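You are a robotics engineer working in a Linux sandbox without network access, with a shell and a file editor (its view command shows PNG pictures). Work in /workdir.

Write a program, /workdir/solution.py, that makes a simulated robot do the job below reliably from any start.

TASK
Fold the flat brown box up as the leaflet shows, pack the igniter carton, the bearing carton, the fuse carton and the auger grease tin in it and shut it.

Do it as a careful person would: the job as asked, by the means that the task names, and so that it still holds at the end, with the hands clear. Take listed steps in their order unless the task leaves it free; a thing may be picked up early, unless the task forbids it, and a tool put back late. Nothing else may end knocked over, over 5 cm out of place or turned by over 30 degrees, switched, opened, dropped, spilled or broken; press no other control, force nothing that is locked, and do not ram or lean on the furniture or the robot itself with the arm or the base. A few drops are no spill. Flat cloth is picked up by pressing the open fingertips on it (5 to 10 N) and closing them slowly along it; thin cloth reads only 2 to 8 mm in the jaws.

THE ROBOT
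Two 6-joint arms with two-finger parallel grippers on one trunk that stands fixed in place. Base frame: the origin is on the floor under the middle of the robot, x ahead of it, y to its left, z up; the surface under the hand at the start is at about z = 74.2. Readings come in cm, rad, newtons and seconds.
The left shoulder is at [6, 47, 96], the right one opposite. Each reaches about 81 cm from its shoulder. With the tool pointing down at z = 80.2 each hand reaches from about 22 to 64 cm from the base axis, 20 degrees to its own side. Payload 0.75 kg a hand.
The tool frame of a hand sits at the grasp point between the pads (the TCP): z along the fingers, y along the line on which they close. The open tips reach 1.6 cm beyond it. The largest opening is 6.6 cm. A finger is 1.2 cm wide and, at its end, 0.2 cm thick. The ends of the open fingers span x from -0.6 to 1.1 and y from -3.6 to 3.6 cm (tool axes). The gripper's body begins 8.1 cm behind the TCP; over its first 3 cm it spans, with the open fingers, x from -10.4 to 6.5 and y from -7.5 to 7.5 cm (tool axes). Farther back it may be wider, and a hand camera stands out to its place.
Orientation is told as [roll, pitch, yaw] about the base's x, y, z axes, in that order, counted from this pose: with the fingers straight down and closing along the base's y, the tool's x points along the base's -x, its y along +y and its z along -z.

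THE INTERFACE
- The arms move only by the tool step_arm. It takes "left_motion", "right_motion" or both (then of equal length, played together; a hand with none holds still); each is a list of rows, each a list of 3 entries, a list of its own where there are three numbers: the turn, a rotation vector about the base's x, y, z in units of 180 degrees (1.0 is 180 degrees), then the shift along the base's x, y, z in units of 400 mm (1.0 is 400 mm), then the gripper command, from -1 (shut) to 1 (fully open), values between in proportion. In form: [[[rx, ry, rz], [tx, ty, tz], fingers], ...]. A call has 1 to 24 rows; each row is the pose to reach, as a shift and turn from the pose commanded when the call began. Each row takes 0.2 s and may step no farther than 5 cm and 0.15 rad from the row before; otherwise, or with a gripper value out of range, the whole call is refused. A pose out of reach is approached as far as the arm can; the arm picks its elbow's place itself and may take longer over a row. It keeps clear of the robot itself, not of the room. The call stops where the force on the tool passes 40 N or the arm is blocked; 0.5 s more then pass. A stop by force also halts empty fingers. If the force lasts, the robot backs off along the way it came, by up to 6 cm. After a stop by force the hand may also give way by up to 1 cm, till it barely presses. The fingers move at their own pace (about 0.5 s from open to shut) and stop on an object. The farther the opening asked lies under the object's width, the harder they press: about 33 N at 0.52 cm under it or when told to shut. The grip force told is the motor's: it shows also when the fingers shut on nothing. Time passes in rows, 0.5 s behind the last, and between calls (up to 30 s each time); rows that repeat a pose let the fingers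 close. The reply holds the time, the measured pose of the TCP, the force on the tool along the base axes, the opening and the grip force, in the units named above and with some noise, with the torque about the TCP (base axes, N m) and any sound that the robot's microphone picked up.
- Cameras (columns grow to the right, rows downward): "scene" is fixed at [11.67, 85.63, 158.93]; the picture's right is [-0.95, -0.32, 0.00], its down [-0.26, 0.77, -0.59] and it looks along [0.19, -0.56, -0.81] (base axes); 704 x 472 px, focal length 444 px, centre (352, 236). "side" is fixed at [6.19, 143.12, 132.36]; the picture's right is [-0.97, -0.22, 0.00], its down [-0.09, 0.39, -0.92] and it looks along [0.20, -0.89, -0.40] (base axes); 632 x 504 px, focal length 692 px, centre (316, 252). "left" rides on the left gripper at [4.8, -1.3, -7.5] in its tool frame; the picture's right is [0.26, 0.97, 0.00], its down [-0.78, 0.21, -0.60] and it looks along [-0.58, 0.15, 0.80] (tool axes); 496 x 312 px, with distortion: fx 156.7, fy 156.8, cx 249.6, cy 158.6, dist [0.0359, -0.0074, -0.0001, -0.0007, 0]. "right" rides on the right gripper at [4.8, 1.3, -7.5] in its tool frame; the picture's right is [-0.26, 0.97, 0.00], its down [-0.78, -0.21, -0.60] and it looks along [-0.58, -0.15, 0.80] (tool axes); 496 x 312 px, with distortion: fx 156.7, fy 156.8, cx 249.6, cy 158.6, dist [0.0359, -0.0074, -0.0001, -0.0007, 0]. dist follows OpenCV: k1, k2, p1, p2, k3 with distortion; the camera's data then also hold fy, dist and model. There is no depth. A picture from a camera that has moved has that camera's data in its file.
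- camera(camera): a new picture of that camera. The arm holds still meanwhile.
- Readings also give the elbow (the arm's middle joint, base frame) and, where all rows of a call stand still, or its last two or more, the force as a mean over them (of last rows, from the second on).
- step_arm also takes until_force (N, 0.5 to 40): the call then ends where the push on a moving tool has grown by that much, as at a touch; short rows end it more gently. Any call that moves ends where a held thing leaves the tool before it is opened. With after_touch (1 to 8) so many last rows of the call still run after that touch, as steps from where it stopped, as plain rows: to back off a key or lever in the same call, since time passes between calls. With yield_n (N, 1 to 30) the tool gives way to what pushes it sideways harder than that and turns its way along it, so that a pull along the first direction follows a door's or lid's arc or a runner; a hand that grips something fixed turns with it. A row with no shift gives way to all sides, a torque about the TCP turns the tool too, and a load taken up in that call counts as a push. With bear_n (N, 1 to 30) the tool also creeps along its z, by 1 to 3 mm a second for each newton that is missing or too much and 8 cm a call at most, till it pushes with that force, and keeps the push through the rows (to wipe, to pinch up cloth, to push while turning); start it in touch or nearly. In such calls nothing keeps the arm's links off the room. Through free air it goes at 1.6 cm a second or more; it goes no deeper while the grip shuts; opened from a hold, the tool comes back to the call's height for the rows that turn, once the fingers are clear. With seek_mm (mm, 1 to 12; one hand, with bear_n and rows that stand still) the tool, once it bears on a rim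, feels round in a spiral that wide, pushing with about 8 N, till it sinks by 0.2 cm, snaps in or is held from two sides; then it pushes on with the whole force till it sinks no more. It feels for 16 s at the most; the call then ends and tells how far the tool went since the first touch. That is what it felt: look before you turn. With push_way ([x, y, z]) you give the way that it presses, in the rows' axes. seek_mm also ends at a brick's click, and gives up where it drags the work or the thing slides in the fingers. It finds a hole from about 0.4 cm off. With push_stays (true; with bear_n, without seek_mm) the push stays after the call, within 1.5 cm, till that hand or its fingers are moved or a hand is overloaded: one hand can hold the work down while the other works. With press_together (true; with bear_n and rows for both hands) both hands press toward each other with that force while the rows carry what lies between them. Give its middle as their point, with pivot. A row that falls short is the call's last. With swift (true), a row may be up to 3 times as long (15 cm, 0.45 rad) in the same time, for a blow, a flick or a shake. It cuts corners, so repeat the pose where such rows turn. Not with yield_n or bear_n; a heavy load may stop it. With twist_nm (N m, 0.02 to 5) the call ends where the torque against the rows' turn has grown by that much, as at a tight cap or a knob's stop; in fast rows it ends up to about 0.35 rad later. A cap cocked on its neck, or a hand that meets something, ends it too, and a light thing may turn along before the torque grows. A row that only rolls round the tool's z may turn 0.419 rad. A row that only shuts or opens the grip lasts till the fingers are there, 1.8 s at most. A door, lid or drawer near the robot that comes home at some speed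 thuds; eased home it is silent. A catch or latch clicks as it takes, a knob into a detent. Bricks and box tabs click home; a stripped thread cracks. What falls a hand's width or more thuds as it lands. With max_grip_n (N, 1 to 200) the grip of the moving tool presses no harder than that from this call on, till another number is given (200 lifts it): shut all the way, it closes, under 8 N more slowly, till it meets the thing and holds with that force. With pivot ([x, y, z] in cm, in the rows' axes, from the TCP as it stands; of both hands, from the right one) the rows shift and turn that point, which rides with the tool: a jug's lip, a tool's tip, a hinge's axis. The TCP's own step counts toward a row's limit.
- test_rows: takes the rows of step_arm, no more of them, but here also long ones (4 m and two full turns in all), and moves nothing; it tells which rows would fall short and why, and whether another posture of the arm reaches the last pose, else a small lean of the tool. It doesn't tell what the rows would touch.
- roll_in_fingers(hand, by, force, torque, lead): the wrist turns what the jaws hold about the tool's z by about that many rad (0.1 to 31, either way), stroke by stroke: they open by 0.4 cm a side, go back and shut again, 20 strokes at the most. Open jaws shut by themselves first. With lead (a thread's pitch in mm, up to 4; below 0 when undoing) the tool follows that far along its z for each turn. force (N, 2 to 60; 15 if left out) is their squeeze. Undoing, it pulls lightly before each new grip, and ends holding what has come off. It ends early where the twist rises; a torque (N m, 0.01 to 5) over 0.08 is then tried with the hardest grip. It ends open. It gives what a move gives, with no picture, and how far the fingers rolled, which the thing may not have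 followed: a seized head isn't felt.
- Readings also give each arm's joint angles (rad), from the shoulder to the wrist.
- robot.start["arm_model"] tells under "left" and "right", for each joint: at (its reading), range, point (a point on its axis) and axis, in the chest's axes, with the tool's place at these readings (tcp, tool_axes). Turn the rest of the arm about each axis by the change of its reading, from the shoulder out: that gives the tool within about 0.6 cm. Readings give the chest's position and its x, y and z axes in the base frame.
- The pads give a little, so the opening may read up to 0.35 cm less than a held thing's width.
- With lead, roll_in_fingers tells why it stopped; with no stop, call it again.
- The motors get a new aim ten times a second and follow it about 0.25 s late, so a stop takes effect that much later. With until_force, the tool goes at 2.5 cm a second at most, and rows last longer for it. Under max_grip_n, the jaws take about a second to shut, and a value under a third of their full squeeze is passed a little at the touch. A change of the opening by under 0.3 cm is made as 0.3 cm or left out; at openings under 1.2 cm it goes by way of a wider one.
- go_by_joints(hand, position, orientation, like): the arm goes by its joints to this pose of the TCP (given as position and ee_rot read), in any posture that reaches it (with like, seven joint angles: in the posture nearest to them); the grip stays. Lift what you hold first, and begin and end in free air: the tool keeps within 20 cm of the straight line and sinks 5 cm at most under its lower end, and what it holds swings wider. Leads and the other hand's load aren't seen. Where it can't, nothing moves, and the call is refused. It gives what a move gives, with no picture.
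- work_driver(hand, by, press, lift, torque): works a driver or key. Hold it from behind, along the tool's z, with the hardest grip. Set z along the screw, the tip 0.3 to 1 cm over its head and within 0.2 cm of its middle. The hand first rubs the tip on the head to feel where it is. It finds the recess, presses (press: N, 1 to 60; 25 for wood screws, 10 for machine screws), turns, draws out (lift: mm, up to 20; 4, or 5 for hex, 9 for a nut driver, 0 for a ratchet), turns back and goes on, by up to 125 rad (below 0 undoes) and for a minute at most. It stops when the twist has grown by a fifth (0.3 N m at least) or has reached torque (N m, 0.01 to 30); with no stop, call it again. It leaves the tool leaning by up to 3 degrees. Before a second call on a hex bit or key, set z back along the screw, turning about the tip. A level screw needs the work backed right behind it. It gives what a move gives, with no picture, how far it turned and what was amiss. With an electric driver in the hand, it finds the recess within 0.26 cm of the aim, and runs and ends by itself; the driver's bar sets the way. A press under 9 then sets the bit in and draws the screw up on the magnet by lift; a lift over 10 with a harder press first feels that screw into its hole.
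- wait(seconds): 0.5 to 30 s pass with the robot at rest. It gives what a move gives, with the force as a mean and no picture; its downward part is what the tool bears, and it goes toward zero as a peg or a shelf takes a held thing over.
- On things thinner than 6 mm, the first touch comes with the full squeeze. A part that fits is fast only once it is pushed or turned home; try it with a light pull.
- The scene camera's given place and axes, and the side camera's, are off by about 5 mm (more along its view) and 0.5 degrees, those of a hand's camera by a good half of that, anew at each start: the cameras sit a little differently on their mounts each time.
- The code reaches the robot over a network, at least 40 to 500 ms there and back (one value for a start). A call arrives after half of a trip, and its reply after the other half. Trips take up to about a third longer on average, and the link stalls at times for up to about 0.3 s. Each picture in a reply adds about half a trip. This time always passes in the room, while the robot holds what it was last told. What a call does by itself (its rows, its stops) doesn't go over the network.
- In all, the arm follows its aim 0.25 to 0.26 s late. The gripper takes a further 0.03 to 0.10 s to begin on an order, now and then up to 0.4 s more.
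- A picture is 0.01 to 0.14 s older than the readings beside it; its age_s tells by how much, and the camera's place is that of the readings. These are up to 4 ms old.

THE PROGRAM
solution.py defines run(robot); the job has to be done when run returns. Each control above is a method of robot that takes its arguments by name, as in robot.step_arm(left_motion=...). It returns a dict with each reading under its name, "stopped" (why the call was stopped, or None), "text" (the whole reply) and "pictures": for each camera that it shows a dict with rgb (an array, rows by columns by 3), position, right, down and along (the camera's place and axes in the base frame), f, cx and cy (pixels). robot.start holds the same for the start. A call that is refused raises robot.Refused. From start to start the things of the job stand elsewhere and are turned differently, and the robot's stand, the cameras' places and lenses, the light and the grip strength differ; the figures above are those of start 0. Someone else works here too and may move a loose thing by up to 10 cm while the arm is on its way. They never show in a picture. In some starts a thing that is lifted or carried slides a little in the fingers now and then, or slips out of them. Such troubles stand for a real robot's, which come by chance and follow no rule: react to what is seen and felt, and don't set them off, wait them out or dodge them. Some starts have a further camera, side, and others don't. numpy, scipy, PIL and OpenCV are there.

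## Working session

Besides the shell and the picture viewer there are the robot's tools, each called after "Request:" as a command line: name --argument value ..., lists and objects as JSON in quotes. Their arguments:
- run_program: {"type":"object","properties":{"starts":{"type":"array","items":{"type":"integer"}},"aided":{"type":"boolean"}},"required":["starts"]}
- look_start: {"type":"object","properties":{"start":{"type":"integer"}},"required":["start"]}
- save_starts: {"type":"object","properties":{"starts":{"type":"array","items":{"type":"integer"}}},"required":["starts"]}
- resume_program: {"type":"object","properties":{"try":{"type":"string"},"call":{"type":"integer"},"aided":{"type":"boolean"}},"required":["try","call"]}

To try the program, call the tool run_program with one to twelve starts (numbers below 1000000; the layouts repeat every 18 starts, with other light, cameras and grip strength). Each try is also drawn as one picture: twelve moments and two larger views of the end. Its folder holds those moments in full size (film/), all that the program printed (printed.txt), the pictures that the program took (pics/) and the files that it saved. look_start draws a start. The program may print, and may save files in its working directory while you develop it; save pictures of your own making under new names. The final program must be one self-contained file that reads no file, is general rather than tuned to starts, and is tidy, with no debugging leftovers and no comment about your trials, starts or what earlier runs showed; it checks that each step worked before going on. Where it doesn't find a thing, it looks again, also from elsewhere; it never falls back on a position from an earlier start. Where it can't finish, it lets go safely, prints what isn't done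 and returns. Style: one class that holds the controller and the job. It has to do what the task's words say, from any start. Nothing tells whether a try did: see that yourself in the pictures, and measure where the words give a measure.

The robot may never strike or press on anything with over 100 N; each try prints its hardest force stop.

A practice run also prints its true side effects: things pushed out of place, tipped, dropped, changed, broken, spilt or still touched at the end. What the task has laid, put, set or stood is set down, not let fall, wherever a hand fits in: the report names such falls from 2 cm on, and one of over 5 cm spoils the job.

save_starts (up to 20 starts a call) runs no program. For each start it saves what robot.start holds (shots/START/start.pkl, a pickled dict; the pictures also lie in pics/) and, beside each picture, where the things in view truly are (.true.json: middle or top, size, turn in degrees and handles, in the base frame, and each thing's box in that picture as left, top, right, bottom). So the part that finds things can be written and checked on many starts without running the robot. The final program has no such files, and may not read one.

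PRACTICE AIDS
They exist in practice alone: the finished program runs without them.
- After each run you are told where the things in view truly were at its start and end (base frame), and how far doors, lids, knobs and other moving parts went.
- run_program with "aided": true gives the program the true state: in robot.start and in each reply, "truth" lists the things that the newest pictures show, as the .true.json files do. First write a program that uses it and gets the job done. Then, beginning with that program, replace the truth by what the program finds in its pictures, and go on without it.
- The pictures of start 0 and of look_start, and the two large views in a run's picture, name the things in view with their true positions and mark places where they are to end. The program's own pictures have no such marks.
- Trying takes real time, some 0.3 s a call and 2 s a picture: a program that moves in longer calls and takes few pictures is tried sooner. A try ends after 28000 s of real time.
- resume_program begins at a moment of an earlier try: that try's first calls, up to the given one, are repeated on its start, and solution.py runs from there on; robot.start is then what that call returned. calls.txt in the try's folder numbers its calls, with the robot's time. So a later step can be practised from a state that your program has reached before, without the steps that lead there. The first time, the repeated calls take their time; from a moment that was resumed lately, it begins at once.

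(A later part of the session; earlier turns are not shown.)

Request:
run_program --starts '[112,110,120,121,122,123,124,125,126,127,128,129]' --aided true

```text
start 112: the program ran to its end; ended at 931 s after 612 calls; force stops 1, the hardest at 40 N; side effects: none; picture: runs/081_start112/film.png
truly, at the start (base frame, cm): flat brown box middle [36.3, 9.4, 74.3], turned 3.0 degrees; igniter carton middle [39.6, -16.9, 75.3], turned -72.0 degrees; flat brown box inside top [36.3, 9.5, 74.5], turned 3.0 degrees; bearing carton middle [51.0, -24.7, 75.2], turned 140.0 degrees; fuse carton middle [36.7, -28.7, 75.2], turned -78.0 degrees; auger grease tin middle [53.1, -12.4, 75.3], turned -42.0 degrees; flat brown box left side middle [23.7, 8.6, 74.3], turned to 0.0 degrees (shut 90.0, open 0.0); flat brown box front wall middle [37.0, -2.3, 74.3], turned to -0.0 degrees (shut 90.0, open 0.0); flat brown box back wall middle [35.7, 21.0, 74.3], turned to -0.0 degrees (shut 90.0, open 0.0); flat brown box wall top middle [37.2, -5.0, 74.3], turned to -0.0 degrees (shut 90.0, open 0.0); flat brown box left front ear middle [24.5, -3.1, 74.3], turned to -0.0 degrees (shut 90.0, open 0.0); flat brown box right side middle [48.9, 10.1, 74.3], turned to 0.0 degrees (shut 90.0, open 0.0); flat brown box inner wall middle [37.4, -7.8, 74.3], turned to 0.0 degrees (shut 90.0, open 0.0); flat brown box left back ear middle [23.1, 20.2, 74.3], turned to 0.0 degrees (shut 90.0, open 0.0); flat brown box right front ear middle [49.6, -1.6, 74.3], turned to -0.0 degrees (shut 90.0, open 0.0); flat brown box right back ear middle [48.2, 21.7, 74.3], turned to 0.0 degrees (shut 90.0, open 0.0)
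truly, at the end (base frame, cm): flat brown box middle [34.3, -4.2, 74.3], turned -4.0 degrees; flat brown box inside top [34.4, -4.0, 74.5], turned -4.0 degrees; flat brown box wall top middle [33.8, -13.0, 79.3], turned to 85.1 degrees (shut 90.0, open 0.0); flat brown box front wall middle [33.8, -13.3, 76.8], turned to 89.4 degrees (shut 90.0, open 0.0); flat brown box inner wall middle [33.8, -12.6, 76.9], turned to 94.0 degrees (shut 90.0, open 0.0); flat brown box lid flap middle [33.9, -12.2, 76.6], turned to 85.1 degrees (shut 90.0, open 0.0); flat brown box back wall middle [34.9, 5.1, 76.8], turned to 87.6 degrees (shut 90.0, open 0.0); flat brown box lid middle [34.4, -3.5, 78.9], turned to 94.6 degrees (shut 90.0, open 0.0); flat brown box left lid wing middle [24.8, -3.1, 77.0], turned to 93.9 degrees (shut 90.0, open 0.0); flat brown box left side middle [24.2, -3.5, 76.8], turned to 90.2 degrees (shut 90.0, open 0.0); flat brown box right side middle [44.5, -4.8, 76.8], turned to 90.0 degrees (shut 90.0, open 0.0); box leaflet middle [76.3, 11.2, 87.5], turned -80.0 degrees
truly, parts that move: flat brown box left side turns from 90 (shut) to 0 (open) degrees: 0 at the start, 0 to 146.2 on the way, 90.2 at the end; flat brown box front wall turns from 90 (shut) to 0 (open) degrees: -0 at the start, -0 to 90 on the way, 89.4 at the end; flat brown box back wall turns from 90 (shut) to 0 (open) degrees: -0 at the start, -1 to 90.5 on the way, 87.6 at the end; flat brown box wall top turns from 90 (shut) to 0 (open) degrees: -0 at the start, -0 to 97.4 on the way, 85.1 at the end; flat brown box left front ear turns from 90 (shut) to 0 (open) degrees: -0 at the start, -26.7 to 157.7 on the way, 89.6 at the end; flat brown box right side turns from 90 (shut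) to 0 (open) degrees: 0 at the start, 0 to 146.3 on the way, 90 at the end; flat brown box inner wall turns from 90 (shut) to 0 (open) degrees: 0 at the start, 0 to 110.3 on the way, 94 at the end; flat brown box left back ear turns from 90 (shut) to 0 (open) degrees: 0 at the start, -26.6 to 162.8 on the way, 89.5 at the end

start 110: the program ran to its end; ended at 1003 s after 713 calls; force stops 1, the hardest at 40 N; side effects: none; picture: runs/081_start110/film.png
truly, at the start (base frame, cm): flat brown box middle [34.2, 27.7, 74.3], turned 4.0 degrees; igniter carton middle [37.6, -15.4, 75.3], turned 122.0 degrees; flat brown box inside top [34.2, 27.9, 74.5], turned 4.0 degrees; bearing carton middle [24.6, -11.0, 75.2], turned -21.0 degrees; fuse carton middle [25.6, 0.9, 75.2], turned 69.0 degrees; auger grease tin middle [44.5, 2.8, 75.3], turned 21.0 degrees; flat brown box right side middle [46.8, 28.5, 74.3], turned to 0.0 degrees (shut 90.0, open 0.0); flat brown box back wall middle [33.5, 39.3, 74.3], turned to -0.0 degrees (shut 90.0, open 0.0); flat brown box front wall middle [34.9, 16.1, 74.3], turned to -0.0 degrees (shut 90.0, open 0.0); flat brown box right back ear middle [46.1, 40.0, 74.3], turned to 0.0 degrees (shut 90.0, open 0.0); flat brown box inner wall middle [35.3, 10.6, 74.3], turned to 0.0 degrees (shut 90.0, open 0.0); flat brown box right front ear middle [47.5, 16.8, 74.3], turned to -0.0 degrees (shut 90.0, open 0.0); flat brown box wall top middle [35.1, 13.3, 74.3], turned to -0.0 degrees (shut 90.0, open 0.0); flat brown box left side middle [21.6, 26.9, 74.3], turned to 0.0 degrees (shut 90.0, open 0.0); box leaflet middle [60.0, 43.4, 87.5], turned -87.0 degrees; flat brown box left back ear middle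 [20.9, 38.5, 74.3], turned to 0.0 degrees (shut 90.0, open 0.0)
truly, at the end (base frame, cm): flat brown box inside top [33.5, -4.3, 74.5], turned -4.0 degrees; flat brown box wall top middle [33.0, -13.3, 79.2], turned to 94.8 degrees (shut 90.0, open 0.0); flat brown box front wall middle [33.0, -13.6, 76.8], turned to 89.5 degrees (shut 90.0, open 0.0); flat brown box inner wall middle [33.0, -12.9, 76.8], turned to 84.3 degrees (shut 90.0, open 0.0); flat brown box lid flap middle [33.0, -12.4, 76.6], turned to 85.1 degrees (shut 90.0, open 0.0); flat brown box back wall middle [34.1, 4.8, 76.8], turned to 87.6 degrees (shut 90.0, open 0.0); flat brown box lid middle [33.6, -3.7, 78.9], turned to 94.6 degrees (shut 90.0, open 0.0); flat brown box left lid wing middle [24.0, -3.4, 77.0], turned to 94.7 degrees (shut 90.0, open 0.0); flat brown box left side middle [23.4, -3.8, 76.8], turned to 91.1 degrees (shut 90.0, open 0.0); flat brown box right side middle [43.6, -5.1, 76.8], turned to 90.1 degrees (shut 90.0, open 0.0); box leaflet middle [60.0, 43.4, 87.5], turned -87.0 degrees
truly, parts that move: flat brown box right side turns from 90 (shut) to 0 (open) degrees: 0 at the start, 0 to 142.7 on the way, 90.1 at the end; flat brown box back wall turns from 90 (shut) to 0 (open) degrees: -0 at the start, -0.5 to 90.5 on the way, 87.6 at the end; flat brown box front wall turns from 90 (shut) to 0 (open) degrees: -0 at the start, -0 to 90.5 on the way, 89.5 at the end; flat brown box right back ear turns from 90 (shut) to 0 (open) degrees: 0 at the start, -18.2 to 162.1 on the way, 90 at the end; flat brown box inner wall turns from 90 (shut) to 0 (open) degrees: 0 at the start, 0 to 109.8 on the way, 84.3 at the end; flat brown box right front ear turns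 from 90 (shut) to 0 (open) degrees: -0 at the start, -18.2 to 157.5 on the way, 89.6 at the end; flat brown box wall top turns from 90 (shut) to 0 (open) degrees: -0 at the start, -0 to 97.6 on the way, 94.8 at the end; flat brown box left side turns from 90 (shut) to 0 (open) degrees: 0 at the start, 0 to 147.9 on the way, 91.1 at the end

start 120: the program ran to its end; ended at 948 s after 673 calls; force stops 0; side effects: none; picture: runs/081_start120/film.png
truly, at the start (base frame, cm): flat brown box middle [40.1, 10.2, 74.3], turned 23.0 degrees; igniter carton middle [37.2, -23.3, 75.3], turned -79.0 degrees; flat brown box inside top [40.0, 10.4, 74.5], turned 23.0 degrees; bearing carton middle [52.7, -25.2, 75.2], turned -90.0 degrees; fuse carton middle [48.3, -16.1, 75.2], turned 92.0 degrees; auger grease tin middle [49.2, -38.7, 75.3], turned -178.0 degrees; flat brown box left side middle [28.5, 5.3, 74.3], turned to 0.0 degrees (shut 90.0, open 0.0); flat brown box front wall middle [44.6, -0.4, 74.3], turned to -0.0 degrees (shut 90.0, open 0.0); flat brown box left front ear middle [33.1, -5.5, 74.3], turned to -0.0 degrees (shut 90.0, open 0.0); flat brown box wall top middle [45.7, -3.0, 74.3], turned to -0.0 degrees (shut 90.0, open 0.0); flat brown box left back ear middle [23.9, 15.9, 74.3], turned to 0.0 degrees (shut 90.0, open 0.0); flat brown box back wall middle [35.5, 20.9, 74.3], turned to -0.0 degrees (shut 90.0, open 0.0); flat brown box inner wall middle [46.8, -5.5, 74.3], turned to -0.0 degrees (shut 90.0, open 0.0); flat brown box right side middle [51.7, 15.2, 74.3], turned to 0.0 degrees (shut 90.0, open 0.0); flat brown box right front ear middle [56.3, 4.4, 74.3], turned to -0.0 degrees (shut 90.0, open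 0.0); flat brown box right back ear middle [47.1, 25.8, 74.3], turned to 0.0 degrees (shut 90.0, open 0.0)
truly, at the end (base frame, cm): flat brown box middle [34.8, -4.2, 74.3], turned -4.0 degrees; flat brown box inside top [34.8, -4.1, 74.5], turned -4.0 degrees; flat brown box wall top middle [34.2, -13.1, 79.3], turned to 85.3 degrees (shut 90.0, open 0.0); flat brown box front wall middle [34.2, -13.4, 76.8], turned to 89.4 degrees (shut 90.0, open 0.0); flat brown box inner wall middle [34.2, -12.7, 76.9], turned to 93.8 degrees (shut 90.0, open 0.0); flat brown box lid flap middle [34.3, -12.2, 76.6], turned to 85.1 degrees (shut 90.0, open 0.0); flat brown box back wall middle [35.4, 5.0, 76.8], turned to 87.6 degrees (shut 90.0, open 0.0); flat brown box lid middle [34.8, -3.5, 78.9], turned to 94.6 degrees (shut 90.0, open 0.0); flat brown box left side middle [24.7, -3.6, 76.8], turned to 91.0 degrees (shut 90.0, open 0.0); flat brown box right side middle [44.9, -4.9, 76.8], turned to 89.8 degrees (shut 90.0, open 0.0); box leaflet middle [73.3, 3.8, 87.5], turned -88.0 degrees
truly, parts that move: flat brown box left side turns from 90 (shut) to 0 (open) degrees: 0 at the start, 0 to 146.2 on the way, 91 at the end; flat brown box front wall turns from 90 (shut) to 0 (open) degrees: -0 at the start, -0 to 90.8 on the way, 89.4 at the end; flat brown box left front ear turns from 90 (shut) to 0 (open) degrees: -0 at the start, -27.7 to 158.4 on the way, 89.6 at the end; flat brown box wall top turns from 90 (shut) to 0 (open) degrees: -0 at the start, -0 to 98.2 on the way, 85.3 at the end; flat brown box left back ear turns from 90 (shut) to 0 (open) degrees: 0 at the start, -27.7 to 163.6 on the way, 90 at the end; flat brown box back wall turns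 from 90 (shut) to 0 (open) degrees: -0 at the start, -0.6 to 90.5 on the way, 87.6 at the end; flat brown box inner wall turns from 90 (shut) to 0 (open) degrees: -0 at the start, -0 to 109.2 on the way, 93.8 at the end; flat brown box right side turns from 90 (shut) to 0 (open) degrees: 0 at the start, 0 to 147 on the way, 89.8 at the end

start 121: the program ran to its end; ended at 955 s after 681 calls; force stops 0; side effects: none; picture: runs/081_start121/film.png
truly, at the start (base frame, cm): flat brown box middle [44.7, 22.0, 74.3], turned -12.0 degrees; igniter carton middle [28.3, -7.6, 75.3], turned 7.0 degrees; flat brown box inside top [44.7, 22.2, 74.5], turned -12.0 degrees; bearing carton middle [38.4, -11.9, 75.2], turned 160.0 degrees; fuse carton middle [40.4, -22.1, 75.2], turned 9.0 degrees; auger grease tin middle [48.5, -3.1, 75.3], turned 100.0 degrees; flat brown box left front ear middle [29.9, 13.1, 74.3], turned to -0.0 degrees (shut 90.0, open 0.0); flat brown box front wall middle [42.3, 10.6, 74.3], turned to -0.0 degrees (shut 90.0, open 0.0); flat brown box wall top middle [41.7, 7.9, 74.3], turned to -0.0 degrees (shut 90.0, open 0.0); flat brown box left side middle [32.3, 24.6, 74.3], turned to 0.0 degrees (shut 90.0, open 0.0); flat brown box inner wall middle [41.2, 5.2, 74.3], turned to 0.0 degrees (shut 90.0, open 0.0); flat brown box left back ear middle [34.7, 35.9, 74.3], turned to 0.0 degrees (shut 90.0, open 0.0); flat brown box right front ear middle [54.6, 7.9, 74.3], turned to -0.0 degrees (shut 90.0, open 0.0); flat brown box back wall middle [47.1, 33.4, 74.3], turned to -0.0 degrees (shut 90.0, open 0.0); flat brown box right side middle [57.0, 19.4, 74.3], turned to 0.0 degrees (shut 90.0, open 0.0);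 flat brown box right back ear middle [59.4, 30.8, 74.3], turned to 0.0 degrees (shut 90.0, open 0.0)
truly, at the end (base frame, cm): flat brown box middle [34.6, -4.5, 74.3], turned -3.0 degrees; flat brown box inside top [34.6, -4.4, 74.5], turned -3.0 degrees; flat brown box wall top middle [34.1, -13.4, 79.3], turned to 82.6 degrees (shut 90.0, open 0.0); flat brown box front wall middle [34.1, -13.7, 76.8], turned to 89.5 degrees (shut 90.0, open 0.0); flat brown box inner wall middle [34.1, -13.0, 76.9], turned to 96.5 degrees (shut 90.0, open 0.0); flat brown box lid flap middle [34.2, -12.5, 76.6], turned to 85.1 degrees (shut 90.0, open 0.0); flat brown box back wall middle [35.1, 4.7, 76.8], turned to 87.6 degrees (shut 90.0, open 0.0); flat brown box lid middle [34.6, -3.8, 78.9], turned to 94.6 degrees (shut 90.0, open 0.0); flat brown box left lid wing middle [25.1, -3.5, 77.0], turned to 93.3 degrees (shut 90.0, open 0.0); flat brown box left side middle [24.5, -4.0, 76.8], turned to 90.6 degrees (shut 90.0, open 0.0); flat brown box right side middle [44.7, -5.1, 76.8], turned to 89.8 degrees (shut 90.0, open 0.0); box leaflet middle [74.0, 23.0, 87.5], turned -90.0 degrees
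truly, parts that move: flat brown box left front ear turns from 90 (shut) to 0 (open) degrees: -0 at the start, -27.8 to 159.4 on the way, 89.6 at the end; flat brown box front wall turns from 90 (shut) to 0 (open) degrees: -0 at the start, -1.1 to 89.7 on the way, 89.5 at the end; flat brown box wall top turns from 90 (shut) to 0 (open) degrees: -0 at the start, -0 to 97.6 on the way, 82.6 at the end; flat brown box left side turns from 90 (shut) to 0 (open) degrees: 0 at the start, 0 to 146.8 on the way, 90.6 at the end; flat brown box inner wall turns from 90 (shut) to 0 (open) degrees: 0 at the start, 0 to 103.1 on the way, 96.5 at the end; flat brown box left back ear turns from 90 (shut) to 0 (open) degrees: 0 at the start, -27.8 to 163.1 on the way, 90 at the end; flat brown box right front ear turns from 90 (shut) to 0 (open) degrees: -0 at the start, -29.8 to 157.2 on the way, 89.6 at the end; flat brown box back wall turns from 90 (shut) to 0 (open) degrees: -0 at the start, -0.4 to 90.5 on the way, 87.6 at the end

start 122: the program ran to its end; ended at 905 s after 628 calls; force stops 0; side effects: none; picture: runs/081_start122/film.png
truly, at the start (base frame, cm): flat brown box middle [33.8, 18.7, 74.3], turned -8.0 degrees; igniter carton middle [28.4, -12.2, 75.3], turned 178.0 degrees; flat brown box inside top [33.8, 18.9, 74.5], turned -8.0 degrees; bearing carton middle [46.9, -18.8, 75.2], turned 10.0 degrees; fuse carton middle [31.9, -29.4, 75.2], turned 56.0 degrees; auger grease tin middle [42.3, -9.3, 75.3], turned 148.0 degrees; flat brown box front wall middle [32.1, 7.2, 74.3], turned to -0.0 degrees (shut 90.0, open 0.0); flat brown box wall top middle [31.7, 4.5, 74.3], turned to -0.0 degrees (shut 90.0, open 0.0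); flat brown box inner wall middle [31.3, 1.8, 74.3], turned to 0.0 degrees (shut 90.0, open 0.0); flat brown box left front ear middle [19.6, 9.0, 74.3], turned to -0.0 degrees (shut 90.0, open 0.0); flat brown box left side middle [21.3, 20.6, 74.3], turned to 0.0 degrees (shut 90.0, open 0.0); flat brown box right front ear middle [44.6, 5.3, 74.3], turned to -0.0 degrees (shut 90.0, open 0.0); flat brown box right side middle [46.3, 16.9, 74.3], turned to 0.0 degrees (shut 90.0, open 0.0); flat brown box back wall middle [35.5, 30.2, 74.3], turned to -0.0 degrees (shut 90.0, open 0.0); flat brown box left back ear middle [23.1, 32.0, 74.3], turned to 0.0 degrees (shut 90.0, open 0.0); box leaflet middle [60.8, 16.9, 87.5], turned -92.0 degrees
truly, at the end (base frame, cm): flat brown box middle [33.7, -5.2, 74.3], turned -4.0 degrees; flat brown box inside top [33.7, -5.1, 74.5], turned -4.0 degrees; flat brown box wall top middle [33.1, -14.1, 79.3], turned to 81.6 degrees (shut 90.0, open 0.0); flat brown box front wall middle [33.1, -14.4, 76.8], turned to 89.5 degrees (shut 90.0, open 0.0); flat brown box inner wall middle [33.2, -13.7, 76.9], turned to 97.5 degrees (shut 90.0, open 0.0); flat brown box lid flap middle [33.2, -13.2, 76.6], turned to 85.1 degrees (shut 90.0, open 0.0); flat brown box back wall middle [34.2, 4.0, 76.8], turned to 87.6 degrees (shut 90.0, open 0.0); flat brown box lid middle [33.7, -4.5, 78.9], turned to 94.6 degrees (shut 90.0, open 0.0); flat brown box left side middle [23.6, -4.6, 76.8], turned to 90.3 degrees (shut 90.0, open 0.0); flat brown box right side middle [43.8, -5.8, 76.8], turned to 89.9 degrees (shut 90.0, open 0.0); box leaflet middle [61.1, 17.0, 87.5], turned -91.0 degrees
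truly, parts that move: flat brown box front wall turns from 90 (shut) to 0 (open) degrees: -0 at the start, -0.1 to 90 on the way, 89.5 at the end; flat brown box wall top turns from 90 (shut) to 0 (open) degrees: -0 at the start, -0 to 97.3 on the way, 81.6 at the end; flat brown box inner wall turns from 90 (shut) to 0 (open) degrees: 0 at the start, 0 to 110.4 on the way, 97.5 at the end; flat brown box left front ear turns from 90 (shut) to 0 (open) degrees: -0 at the start, -38.1 to 157.7 on the way, 89.6 at the end; flat brown box left side turns from 90 (shut) to 0 (open) degrees: 0 at the start, 0 to 148.8 on the way, 90.3 at the end; flat brown box right front ear turns from 90 (shut) to 0 (open) degrees: -0 at the start, -28.1 to 157.4 on the way, 89.6 at the end; flat brown box right side turns from 90 (shut) to 0 (open) degrees: 0 at the start, 0 to 147.1 on the way, 89.9 at the end; flat brown box back wall turns from 90 (shut) to 0 (open) degrees: -0 at the start, -0.5 to 90.5 on the way, 87.6 at the end

start 123: the program ran to its end; ended at 925 s after 652 calls; force stops 0; side effects: none; picture: runs/081_start123/film.png
truly, at the start (base frame, cm): flat brown box middle [30.1, 15.9, 74.3], turned -20.0 degrees; igniter carton middle [30.1, -29.9, 75.3], turned -5.0 degrees; flat brown box inside top [30.2, 16.1, 74.5], turned -20.0 degrees; bearing carton middle [48.4, -15.2, 75.2], turned -91.0 degrees; fuse carton middle [33.4, -21.0, 75.2], turned 32.0 degrees; auger grease tin middle [26.5, -9.1, 75.3], turned 95.0 degrees; flat brown box right side middle [42.0, 11.6, 74.3], turned to 0.0 degrees (shut 90.0, open 0.0); flat brown box front wall middle [26.1, 5.0, 74.3], turned to -0.0 degrees (shut 90.0, open 0.0); flat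 brown box right front ear middle [37.9, 0.6, 74.3], turned to -0.0 degrees (shut 90.0, open 0.0); flat brown box wall top middle [25.2, 2.4, 74.3], turned to -0.0 degrees (shut 90.0, open 0.0); flat brown box back wall middle [34.1, 26.9, 74.3], turned to -0.0 degrees (shut 90.0, open 0.0); flat brown box inner wall middle [24.2, -0.2, 74.3], turned to 0.0 degrees (shut 90.0, open 0.0); flat brown box right back ear middle [45.9, 22.5, 74.3], turned to 0.0 degrees (shut 90.0, open 0.0); flat brown box left side middle [18.3, 20.3, 74.3], turned to 0.0 degrees (shut 90.0, open 0.0); flat brown box left back ear middle [22.3, 31.1, 74.3], turned to 0.0 degrees (shut 90.0, open 0.0); flat brown box lid middle [38.0, 37.3, 74.3], turned to 0.0 degrees (shut 90.0, open 0.0)
truly, at the end (base frame, cm): flat brown box middle [34.0, -4.1, 74.3], turned -4.0 degrees; flat brown box inside top [34.0, -3.9, 74.5], turned -4.0 degrees; flat brown box wall top middle [33.3, -12.9, 79.3], turned to 82.2 degrees (shut 90.0, open 0.0); flat brown box front wall middle [33.3, -13.2, 76.8], turned to 89.5 degrees (shut 90.0, open 0.0); flat brown box inner wall middle [33.4, -12.5, 76.9], turned to 96.9 degrees (shut 90.0, open 0.0); flat brown box lid flap middle [33.4, -12.1, 76.7], turned to 85.6 degrees (shut 90.0, open 0.0); flat brown box back wall middle [34.6, 5.2, 76.8], turned to 87.6 degrees (shut 90.0, open 0.0); flat brown box lid middle [34.0, -3.4, 79.0], turned to 94.2 degrees (shut 90.0, open 0.0); flat brown box left side middle [23.9, -3.3, 76.8], turned to 90.3 degrees (shut 90.0, open 0.0); flat brown box right side middle [44.1, -4.8, 76.8], turned to 90.1 degrees (shut 90.0, open 0.0); box leaflet middle [62.5, 31.8, 87.5], turned -96.0 degrees
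truly, parts that move: flat brown box right side turns from 90 (shut) to 0 (open) degrees: 0 at the start, 0 to 146.3 on the way, 90.1 at the end; flat brown box front wall turns from 90 (shut) to 0 (open) degrees: -0 at the start, -0 to 90 on the way, 89.5 at the end; flat brown box right front ear turns from 90 (shut) to 0 (open) degrees: -0 at the start, -27.9 to 156.9 on the way, 89.6 at the end; flat brown box wall top turns from 90 (shut) to 0 (open) degrees: -0 at the start, -0 to 97.4 on the way, 82.2 at the end; flat brown box back wall turns from 90 (shut) to 0 (open) degrees: -0 at the start, -0.9 to 90.5 on the way, 87.6 at the end; flat brown box inner wall turns from 90 (shut) to 0 (open) degrees: 0 at the start, 0 to 109.9 on the way, 96.9 at the end; flat brown box right back ear turns from 90 (shut) to 0 (open) degrees: 0 at the start, -27.9 to 164.3 on the way, 90 at the end; flat brown box left side turns from 90 (shut) to 0 (open) degrees: 0 at the start, 0 to 150.1 on the way, 90.3 at the end

start 124: the program ran to its end; ended at 921 s after 616 calls; force stops 0; side effects: none; picture: runs/081_start124/film.png
truly, at the start (base frame, cm): flat brown box middle [31.7, 14.8, 74.3], turned -1.0 degrees; igniter carton middle [33.3, -18.8, 75.3], turned -59.0 degrees; flat brown box inside top [31.7, 15.0, 74.5], turned -1.0 degrees; bearing carton middle [44.0, -25.2, 75.2], turned -164.0 degrees; fuse carton middle [49.9, -14.9, 75.2], turned -30.0 degrees; auger grease tin middle [34.4, -31.3, 75.3], turned -118.0 degrees; flat brown box front wall middle [31.5, 3.2, 74.3], turned to -0.0 degrees (shut 90.0, open 0.0); flat brown box wall top middle [31.4, 0.4, 74.3], turned to -0.0 degrees (shut 90.0, open 0.0); flat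 brown box inner wall middle [31.3, -2.3, 74.3], turned to 0.0 degrees (shut 90.0, open 0.0); flat brown box right front ear middle [44.1, 2.8, 74.3], turned to -0.0 degrees (shut 90.0, open 0.0); flat brown box right side middle [44.3, 14.6, 74.3], turned to 0.0 degrees (shut 90.0, open 0.0); flat brown box left front ear middle [18.9, 3.4, 74.3], turned to -0.0 degrees (shut 90.0, open 0.0); flat brown box left side middle [19.1, 15.1, 74.3], turned to 0.0 degrees (shut 90.0, open 0.0); flat brown box back wall middle [31.9, 26.5, 74.3], turned to -0.0 degrees (shut 90.0, open 0.0); flat brown box right back ear middle [44.5, 26.2, 74.3], turned to 0.0 degrees (shut 90.0, open 0.0); box leaflet middle [65.5, 11.7, 87.5], turned -97.0 degrees
truly, at the end (base frame, cm): flat brown box middle [34.1, -5.0, 74.3], turned -4.0 degrees; flat brown box inside top [34.1, -4.8, 74.5], turned -4.0 degrees; flat brown box wall top middle [33.5, -13.8, 79.3], turned to 84.0 degrees (shut 90.0, open 0.0); flat brown box front wall middle [33.5, -14.1, 76.8], turned to 89.4 degrees (shut 90.0, open 0.0); flat brown box inner wall middle [33.5, -13.4, 76.9], turned to 95.2 degrees (shut 90.0, open 0.0); flat brown box lid flap middle [33.6, -13.0, 76.6], turned to 85.1 degrees (shut 90.0, open 0.0); flat brown box back wall middle [34.6, 4.3, 76.8], turned to 87.6 degrees (shut 90.0, open 0.0); flat brown box lid middle [34.1, -4.3, 78.9], turned to 94.6 degrees (shut 90.0, open 0.0); flat brown box right lid wing middle [43.6, -5.1, 77.0], turned to 94.5 degrees (shut 90.0, open 0.0); flat brown box left lid wing middle [24.5, -3.9, 77.0], turned to 93.7 degrees (shut 90.0, open 0.0); flat brown box right side middle [44.2, -5.6, 76.8], turned to 89.6 degrees (shut 90.0, open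 0.0); flat brown box left side middle [23.9, -4.3, 76.8], turned to 90.0 degrees (shut 90.0, open 0.0); box leaflet middle [65.5, 11.7, 87.5], turned -97.0 degrees
truly, parts that move: flat brown box front wall turns from 90 (shut) to 0 (open) degrees: -0 at the start, -0 to 90 on the way, 89.4 at the end; flat brown box wall top turns from 90 (shut) to 0 (open) degrees: -0 at the start, -0 to 97.4 on the way, 84 at the end; flat brown box inner wall turns from 90 (shut) to 0 (open) degrees: 0 at the start, 0 to 109.1 on the way, 95.2 at the end; flat brown box right front ear turns from 90 (shut) to 0 (open) degrees: -0 at the start, -24.2 to 158 on the way, 89.6 at the end; flat brown box right side turns from 90 (shut) to 0 (open) degrees: 0 at the start, 0 to 145.3 on the way, 89.6 at the end; flat brown box left front ear turns from 90 (shut) to 0 (open) degrees: -0 at the start, -29.4 to 159.7 on the way, 89.6 at the end; flat brown box left side turns from 90 (shut) to 0 (open) degrees: 0 at the start, 0 to 146.9 on the way, 90 at the end; flat brown box back wall turns from 90 (shut) to 0 (open) degrees: -0 at the start, -1 to 90.5 on the way, 87.6 at the end

start 125: the program ran to its end; ended at 1138 s after 657 calls; force stops 0; side effects: none; picture: runs/081_start125/film.png
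truly, at the start (base frame, cm): flat brown box middle [38.7, 25.0, 74.3], turned 11.0 degrees; igniter carton middle [44.9, -4.6, 75.3], turned -6.0 degrees; flat brown box inside top [38.7, 25.1, 74.5], turned 11.0 degrees; bearing carton middle [25.2, -22.4, 75.2], turned 86.0 degrees; fuse carton middle [36.3, -13.3, 75.2], turned 42.0 degrees; auger grease tin middle [53.4, -12.9, 75.3], turned 173.0 degrees; flat brown box front wall middle [40.9, 13.5, 74.3], turned to -0.0 degrees (shut 90.0, open 0.0); flat brown box wall top middle [41.4, 10.8, 74.3], turned to -0.0 degrees (shut 90.0, open 0.0); flat brown box left side middle [26.3, 22.6, 74.3], turned to 0.0 degrees (shut 90.0, open 0.0); flat brown box left front ear middle [28.6, 11.1, 74.3], turned to -0.0 degrees (shut 90.0, open 0.0); flat brown box inner wall middle [42.0, 8.1, 74.3], turned to 0.0 degrees (shut 90.0, open 0.0); flat brown box right side middle [51.1, 27.3, 74.3], turned to 0.0 degrees (shut 90.0, open 0.0); flat brown box right front ear middle [53.3, 15.8, 74.3], turned to -0.0 degrees (shut 90.0, open 0.0); flat brown box back wall middle [36.5, 36.4, 74.3], turned to -0.0 degrees (shut 90.0, open 0.0); flat brown box left back ear middle [24.2, 34.0, 74.3], turned to 0.0 degrees (shut 90.0, open 0.0); flat brown box right back ear middle [48.9, 38.7, 74.3], turned to 0.0 degrees (shut 90.0, open 0.0)
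truly, at the end (base frame, cm): flat brown box inside top [33.7, -4.9, 74.5], turned -4.0 degrees; flat brown box wall top middle [33.1, -13.9, 79.3], turned to 81.2 degrees (shut 90.0, open 0.0); flat brown box front wall middle [33.1, -14.2, 76.8], turned to 89.5 degrees (shut 90.0, open 0.0); flat brown box inner wall middle [33.1, -13.5, 76.9], turned to 97.8 degrees (shut 90.0, open 0.0); flat brown box lid flap middle [33.1, -13.0, 76.6], turned to 85.2 degrees (shut 90.0, open 0.0); flat brown box back wall middle [34.3, 4.2, 76.8], turned to 87.6 degrees (shut 90.0, open 0.0); flat brown box lid middle [33.7, -4.3, 78.9], turned to 94.6 degrees (shut 90.0, open 0.0); flat brown box right side middle [43.8, -5.7, 76.8], turned to 90.2 degrees (shut 90.0, open 0.0); flat brown box left side middle [23.6, -4.4, 76.8], turned to 90.9 degrees (shut 90.0, open 0.0); box leaflet middle [70.2, 26.1, 87.5], turned -104.0 degrees
truly, parts that move: flat brown box front wall turns from 90 (shut) to 0 (open) degrees: -0 at the start, -0.3 to 89.9 on the way, 89.5 at the end; flat brown box wall top turns from 90 (shut) to 0 (open) degrees: -0 at the start, -0 to 97.6 on the way, 81.2 at the end; flat brown box left side turns from 90 (shut) to 0 (open) degrees: 0 at the start, 0 to 146.5 on the way, 90.9 at the end; flat brown box left front ear turns from 90 (shut) to 0 (open) degrees: -0 at the start, -28.6 to 156.7 on the way, 89.6 at the end; flat brown box inner wall turns from 90 (shut) to 0 (open) degrees: 0 at the start, 0 to 109 on the way, 97.8 at the end; flat brown box right side turns from 90 (shut) to 0 (open) degrees: 0 at the start, 0 to 145.8 on the way, 90.2 at the end; flat brown box right front ear turns from 90 (shut) to 0 (open) degrees: -0 at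 the start, -25.5 to 157.5 on the way, 89.6 at the end; flat brown box back wall turns from 90 (shut) to 0 (open) degrees: -0 at the start, -0.6 to 90.5 on the way, 87.6 at the end

start 126: the program ran to its end; ended at 1089 s after 672 calls; force stops 0; side effects: none; picture: runs/081_start126/film.png
truly, at the start (base frame, cm): flat brown box middle [31.2, 32.9, 74.3], turned -3.0 degrees; igniter carton middle [24.9, -4.1, 75.3], turned -105.0 degrees; flat brown box inside top [31.2, 33.0, 74.5], turned -3.0 degrees; bearing carton middle [33.6, -17.2, 75.2], turned 5.0 degrees; fuse carton middle [45.9, 7.2, 75.2], turned 137.0 degrees; auger grease tin middle [47.9, -8.9, 75.3], turned 30.0 degrees; flat brown box front wall middle [30.7, 21.2, 74.3], turned to -0.0 degrees (shut 90.0, open 0.0); flat brown box wall top middle [30.5, 18.5, 74.3], turned to -0.0 degrees (shut 90.0, open 0.0); flat brown box inner wall middle [30.4, 15.7, 74.3], turned to 0.0 degrees (shut 90.0, open 0.0); flat brown box right front ear middle [43.2, 20.5, 74.3], turned to -0.0 degrees (shut 90.0, open 0.0); flat brown box right side middle [43.8, 32.2, 74.3], turned to 0.0 degrees (shut 90.0, open 0.0); flat brown box left front ear middle [18.1, 21.7, 74.3], turned to -0.0 degrees (shut 90.0, open 0.0); flat brown box left side middle [18.6, 33.5, 74.3], turned to 0.0 degrees (shut 90.0, open 0.0); flat brown box back wall middle [31.8, 44.5, 74.3], turned to -0.0 degrees (shut 90.0, open 0.0); flat brown box right back ear middle [44.4, 43.8, 74.3], turned to 0.0 degrees (shut 90.0, open 0.0); box leaflet middle [66.6, 29.3, 87.5], turned -101.0 degrees
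truly, at the end (base frame, cm): flat brown box middle [34.8, -4.2, 74.3], turned -3.0 degrees; flat brown box inside top [34.8, -4.0, 74.5], turned -3.0 degrees; flat brown box wall top middle [34.3, -13.0, 79.3], turned to 84.2 degrees (shut 90.0, open 0.0); flat brown box front wall middle [34.3, -13.3, 76.8], turned to 89.4 degrees (shut 90.0, open 0.0); flat brown box inner wall middle [34.3, -12.6, 76.9], turned to 94.9 degrees (shut 90.0, open 0.0); flat brown box lid flap middle [34.3, -12.2, 76.6], turned to 85.1 degrees (shut 90.0, open 0.0); flat brown box back wall middle [35.3, 5.1, 76.8], turned to 87.6 degrees (shut 90.0, open 0.0); flat brown box lid middle [34.8, -3.5, 78.9], turned to 94.6 degrees (shut 90.0, open 0.0); flat brown box left side middle [24.7, -3.6, 76.8], turned to 90.5 degrees (shut 90.0, open 0.0); flat brown box right lid wing middle [44.3, -4.2, 77.0], turned to 94.1 degrees (shut 90.0, open 0.0); flat brown box right side middle [44.9, -4.7, 76.8], turned to 90.2 degrees (shut 90.0, open 0.0); box leaflet middle [66.6, 29.3, 87.5], turned -101.0 degrees
truly, parts that move: flat brown box front wall turns from 90 (shut) to 0 (open) degrees: -0 at the start, -0.8 to 90 on the way, 89.4 at the end; flat brown box wall top turns from 90 (shut) to 0 (open) degrees: -0 at the start, -0 to 97.9 on the way, 84.2 at the end; flat brown box inner wall turns from 90 (shut) to 0 (open) degrees: 0 at the start, 0 to 109.8 on the way, 94.9 at the end; flat brown box right front ear turns from 90 (shut) to 0 (open) degrees: -0 at the start, -27.7 to 157.7 on the way, 89.6 at the end; flat brown box right side turns from 90 (shut) to 0 (open) degrees: 0 at the start, 0 to 146.1 on the way, 90.2 at the end; flat brown box left front ear turns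 from 90 (shut) to 0 (open) degrees: -0 at the start, -26.7 to 157.8 on the way, 89.6 at the end; flat brown box left side turns from 90 (shut) to 0 (open) degrees: 0 at the start, 0 to 146.3 on the way, 90.5 at the end; flat brown box back wall turns from 90 (shut) to 0 (open) degrees: -0 at the start, -0.6 to 90.5 on the way, 87.6 at the end

start 127: the program ran to its end; ended at 740 s after 480 calls; force stops 0; side effects: none; picture: runs/081_start127/film.png
truly, at the start (base frame, cm): flat brown box middle [43.3, 11.5, 74.3], turned 9.0 degrees; igniter carton middle [39.8, -28.2, 75.3], turned 156.0 degrees; flat brown box inside top [43.2, 11.7, 74.5], turned 9.0 degrees; bearing carton middle [59.5, -22.8, 75.2], turned 119.0 degrees; fuse carton middle [44.1, -19.2, 75.2], turned -176.0 degrees; auger grease tin middle [36.7, -40.7, 75.3], turned -98.0 degrees; flat brown box left front ear middle [32.8, -2.1, 74.3], turned to -0.0 degrees (shut 90.0, open 0.0); flat brown box left side middle [30.8, 9.5, 74.3], turned to 0.0 degrees (shut 90.0, open 0.0); flat brown box front wall middle [45.2, 0.1, 74.3], turned to -0.0 degrees (shut 90.0, open 0.0); flat brown box wall top middle [45.6, -2.7, 74.3], turned to -0.0 degrees (shut 90.0, open 0.0); flat brown box inner wall middle [46.1, -5.4, 74.3], turned to 0.0 degrees (shut 90.0, open 0.0); flat brown box left back ear middle [28.9, 20.9, 74.3], turned to 0.0 degrees (shut 90.0, open 0.0); flat brown box back wall middle [41.3, 23.0, 74.3], turned to -0.0 degrees (shut 90.0, open 0.0); flat brown box right front ear middle [57.6, 2.0, 74.3], turned to -0.0 degrees (shut 90.0, open 0.0); flat brown box right side middle [55.7, 13.6, 74.3], turned to 0.0 degrees (shut 90.0, open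 0.0); flat brown box right back ear middle [53.8, 25.0, 74.3], turned to 0.0 degrees (shut 90.0, open 0.0)
truly, at the end (base frame, cm): flat brown box middle [34.5, 8.6, 74.4], turned 0.0 degrees; igniter carton middle [39.8, -28.2, 75.3], turned 156.0 degrees; flat brown box inside top [34.5, 8.7, 74.5], turned 0.0 degrees; bearing carton middle [59.5, -22.8, 75.2], turned 119.0 degrees; fuse carton middle [27.4, -22.6, 75.2], turned -179.0 degrees; auger grease tin middle [36.7, -40.7, 75.3], turned -98.0 degrees; flat brown box inner wall middle [34.5, -5.2, 78.7], turned to 59.3 degrees (shut 90.0, open 0.0); flat brown box wall top middle [34.5, -5.5, 76.1], turned to 25.9 degrees (shut 90.0, open 0.0); flat brown box left front ear middle [27.0, -0.5, 77.1], turned to 86.4 degrees (shut 90.0, open 0.0); flat brown box right front ear middle [42.1, -0.5, 77.2], turned to 83.8 degrees (shut 90.0, open 0.0); flat brown box front wall middle [34.5, -3.0, 75.1], turned to 17.7 degrees (shut 90.0, open 0.0); flat brown box back wall middle [34.4, 20.2, 74.4], turned to -0.0 degrees (shut 90.0, open 0.0); flat brown box right back ear middle [45.4, 20.1, 76.7], turned to -9.4 degrees (shut 90.0, open 0.0); flat brown box left back ear middle [23.5, 20.0, 76.7], turned to -9.9 degrees (shut 90.0, open 0.0); flat brown box lid middle [34.4, 31.3, 74.3], turned to 0.0 degrees (shut 90.0, open 0.0); flat brown box left side middle [24.0, 8.5, 76.8], turned to 83.0 degrees (shut 90.0, open 0.0)
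truly, parts that move: flat brown box left front ear turns from 90 (shut) to 0 (open) degrees: -0 at the start, -26.5 to 160.4 on the way, 86.4 at the end; flat brown box left side turns from 90 (shut) to 0 (open) degrees: 0 at the start, 0 to 146.2 on the way, 83 at the end; flat brown box front wall turns from 90 (shut) to 0 (open) degrees: -0 at the start, -0.1 to 91.5 on the way, 17.7 at the end; flat brown box wall top turns from 90 (shut) to 0 (open) degrees: -0 at the start, -0 to 60 on the way, 25.9 at the end; flat brown box inner wall turns from 90 (shut) to 0 (open) degrees: 0 at the start, 0 to 121.7 on the way, 59.3 at the end; flat brown box left back ear turns from 90 (shut) to 0 (open) degrees: 0 at the start, -26.4 to 0 on the way, -9.9 at the end; flat brown box back wall turns from 90 (shut) to 0 (open) degrees: -0 at the start, -1.3 to 1.1 on the way, -0 at the end; flat brown box right front ear turns from 90 (shut) to 0 (open) degrees: -0 at the start, -26.2 to 158.9 on the way, 83.8 at the end

start 128: the program ran to its end; ended at 1057 s after 671 calls; force stops 0; side effects: none; picture: runs/081_start128/film.png
truly, at the start (base frame, cm): flat brown box middle [34.2, 27.7, 74.3], turned 4.0 degrees; igniter carton middle [37.6, -15.4, 75.3], turned 122.0 degrees; flat brown box inside top [34.2, 27.9, 74.5], turned 4.0 degrees; bearing carton middle [24.6, -11.0, 75.2], turned -21.0 degrees; fuse carton middle [25.6, 0.9, 75.2], turned 69.0 degrees; auger grease tin middle [44.5, 2.8, 75.3], turned 21.0 degrees; flat brown box inner wall middle [35.3, 10.6, 74.3], turned to 0.0 degrees (shut 90.0, open 0.0); flat brown box wall top middle [35.1, 13.3, 74.3], turned to -0.0 degrees (shut 90.0, open 0.0); flat brown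 box left front ear middle [22.4, 15.2, 74.3], turned to -0.0 degrees (shut 90.0, open 0.0); flat brown box right side middle [46.8, 28.5, 74.3], turned to 0.0 degrees (shut 90.0, open 0.0); flat brown box front wall middle [34.9, 16.1, 74.3], turned to -0.0 degrees (shut 90.0, open 0.0); flat brown box right front ear middle [47.5, 16.7, 74.3], turned to -0.0 degrees (shut 90.0, open 0.0); flat brown box back wall middle [33.5, 39.3, 74.3], turned to -0.0 degrees (shut 90.0, open 0.0); flat brown box right back ear middle [46.1, 40.0, 74.3], turned to 0.0 degrees (shut 90.0, open 0.0); flat brown box left side middle [21.6, 26.9, 74.3], turned to 0.0 degrees (shut 90.0, open 0.0); box leaflet middle [60.0, 43.4, 87.5], turned -87.0 degrees
truly, at the end (base frame, cm): flat brown box inside top [33.5, -5.2, 74.5], turned -5.0 degrees; flat brown box wall top middle [32.7, -14.2, 79.3], turned to 86.0 degrees (shut 90.0, open 0.0); flat brown box front wall middle [32.7, -14.5, 76.8], turned to 89.4 degrees (shut 90.0, open 0.0); flat brown box inner wall middle [32.8, -13.8, 76.9], turned to 93.2 degrees (shut 90.0, open 0.0); flat brown box lid flap middle [32.8, -13.4, 76.6], turned to 85.1 degrees (shut 90.0, open 0.0); flat brown box back wall middle [34.2, 3.9, 76.8], turned to 87.6 degrees (shut 90.0, open 0.0); flat brown box lid middle [33.5, -4.7, 78.9], turned to 94.6 degrees (shut 90.0, open 0.0); flat brown box left side middle [23.4, -4.5, 76.8], turned to 90.3 degrees (shut 90.0, open 0.0); flat brown box right side middle [43.6, -6.2, 76.8], turned to 89.8 degrees (shut 90.0, open 0.0); box leaflet middle [60.0, 43.4, 87.5], turned -87.0 degrees
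truly, parts that move: flat brown box inner wall turns from 90 (shut) to 0 (open) degrees: 0 at the start, 0 to 99.4 on the way, 93.2 at the end; flat brown box wall top turns from 90 (shut) to 0 (open) degrees: -0 at the start, -0 to 97.4 on the way, 86 at the end; flat brown box left front ear turns from 90 (shut) to 0 (open) degrees: -0 at the start, -35.5 to 157.3 on the way, 89.6 at the end; flat brown box right side turns from 90 (shut) to 0 (open) degrees: 0 at the start, 0 to 146.3 on the way, 89.8 at the end; flat brown box front wall turns from 90 (shut) to 0 (open) degrees: -0 at the start, -0.3 to 89.7 on the way, 89.4 at the end; flat brown box right front ear turns from 90 (shut) to 0 (open) degrees: -0 at the start, -27.9 to 157.2 on the way, 89.6 at the end; flat brown box back wall turns from 90 (shut) to 0 (open) degrees: -0 at the start, -0.3 to 90.5 on the way, 87.6 at the end; flat brown box right back ear turns from 90 (shut) to 0 (open) degrees: 0 at the start, -27.9 to 164.6 on the way, 90 at the end

start 129: the program ran to its end; ended at 1046 s after 745 calls; force stops 2, the hardest at 43 N; side effects: none; picture: runs/081_start129/film.png
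truly, at the start (base frame, cm): flat brown box middle [33.9, 24.9, 74.3], turned -19.0 degrees; igniter carton middle [33.8, -7.4, 75.3], turned 100.0 degrees; flat brown box inside top [34.0, 25.0, 74.5], turned -19.0 degrees; bearing carton middle [23.4, -6.1, 75.2], turned -85.0 degrees; fuse carton middle [35.3, -20.1, 75.2], turned 176.0 degrees; auger grease tin middle [44.0, -5.2, 75.3], turned 112.0 degrees; flat brown box front wall middle [30.1, 13.9, 74.3], turned to -0.0 degrees (shut 90.0, open 0.0); flat brown box wall top middle [29.1, 11.3, 74.3], turned to -0.0 degrees (shut 90.0, open 0.0); flat brown box inner wall middle [28.2, 8.7, 74.3], turned to 0.0 degrees (shut 90.0, open 0.0); flat brown box right front ear middle [41.9, 9.6, 74.3], turned to -0.0 degrees (shut 90.0, open 0.0); flat brown box left front ear middle [18.1, 18.0, 74.3], turned to -0.0 degrees (shut 90.0, open 0.0); flat brown box right side middle [45.8, 20.7, 74.3], turned to 0.0 degrees (shut 90.0, open 0.0); flat brown box left side middle [22.0, 29.1, 74.3], turned to 0.0 degrees (shut 90.0, open 0.0); flat brown box back wall middle [37.8, 35.8, 74.3], turned to -0.0 degrees (shut 90.0, open 0.0); box leaflet middle [62.9, 17.9, 87.5], turned -101.0 degrees; flat brown box right back ear middle [49.7, 31.6, 74.3], turned to 0.0 degrees (shut 90.0, open 0.0)
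truly, at the end (base frame, cm): flat brown box inside top [33.6, -4.1, 74.5], turned -3.0 degrees; flat brown box wall top middle [33.1, -13.1, 79.3], turned to 81.1 degrees (shut 90.0, open 0.0); flat brown box front wall middle [33.1, -13.4, 76.8], turned to 89.5 degrees (shut 90.0, open 0.0); flat brown box inner wall middle [33.2, -12.7, 76.9], turned to 98.0 degrees (shut 90.0, open 0.0); flat brown box lid flap middle [33.2, -12.3, 76.6], turned to 85.2 degrees (shut 90.0, open 0.0); flat brown box back wall middle [34.0, 5.0, 76.8], turned to 87.6 degrees (shut 90.0, open 0.0); flat brown box lid middle [33.6, -3.6, 78.9], turned to 94.6 degrees (shut 90.0, open 0.0); flat brown box left side middle [23.4, -3.8, 76.8], turned to 90.5 degrees (shut 90.0, open 0.0); flat brown box right side middle [43.7, -4.7, 76.8], turned to 90.4 degrees (shut 90.0, open 0.0); box leaflet middle [63.1, 17.9, 87.5], turned -101.0 degrees
truly, parts that move: flat brown box front wall turns from 90 (shut) to 0 (open) degrees: -0 at the start, -0 to 90 on the way, 89.5 at the end; flat brown box wall top turns from 90 (shut) to 0 (open) degrees: -0 at the start, -0 to 97.5 on the way, 81.1 at the end; flat brown box inner wall turns from 90 (shut) to 0 (open) degrees: 0 at the start, 0 to 109.8 on the way, 98 at the end; flat brown box right front ear turns from 90 (shut) to 0 (open) degrees: -0 at the start, -27.6 to 155.8 on the way, 89.6 at the end; flat brown box left front ear turns from 90 (shut) to 0 (open) degrees: -0 at the start, -41.5 to 156.1 on the way, 89.6 at the end; flat brown box right side turns from 90 (shut) to 0 (open) degrees: 0 at the start, 0 to 146 on the way, 90.4 at the end; flat brown box left side turns from 90 (shut) to 0 (open) degrees: 0 at the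 start, 0 to 149.9 on the way, 90.5 at the end; flat brown box back wall turns from 90 (shut) to 0 (open) degrees: -0 at the start, -0.6 to 90.5 on the way, 87.6 at the end
```

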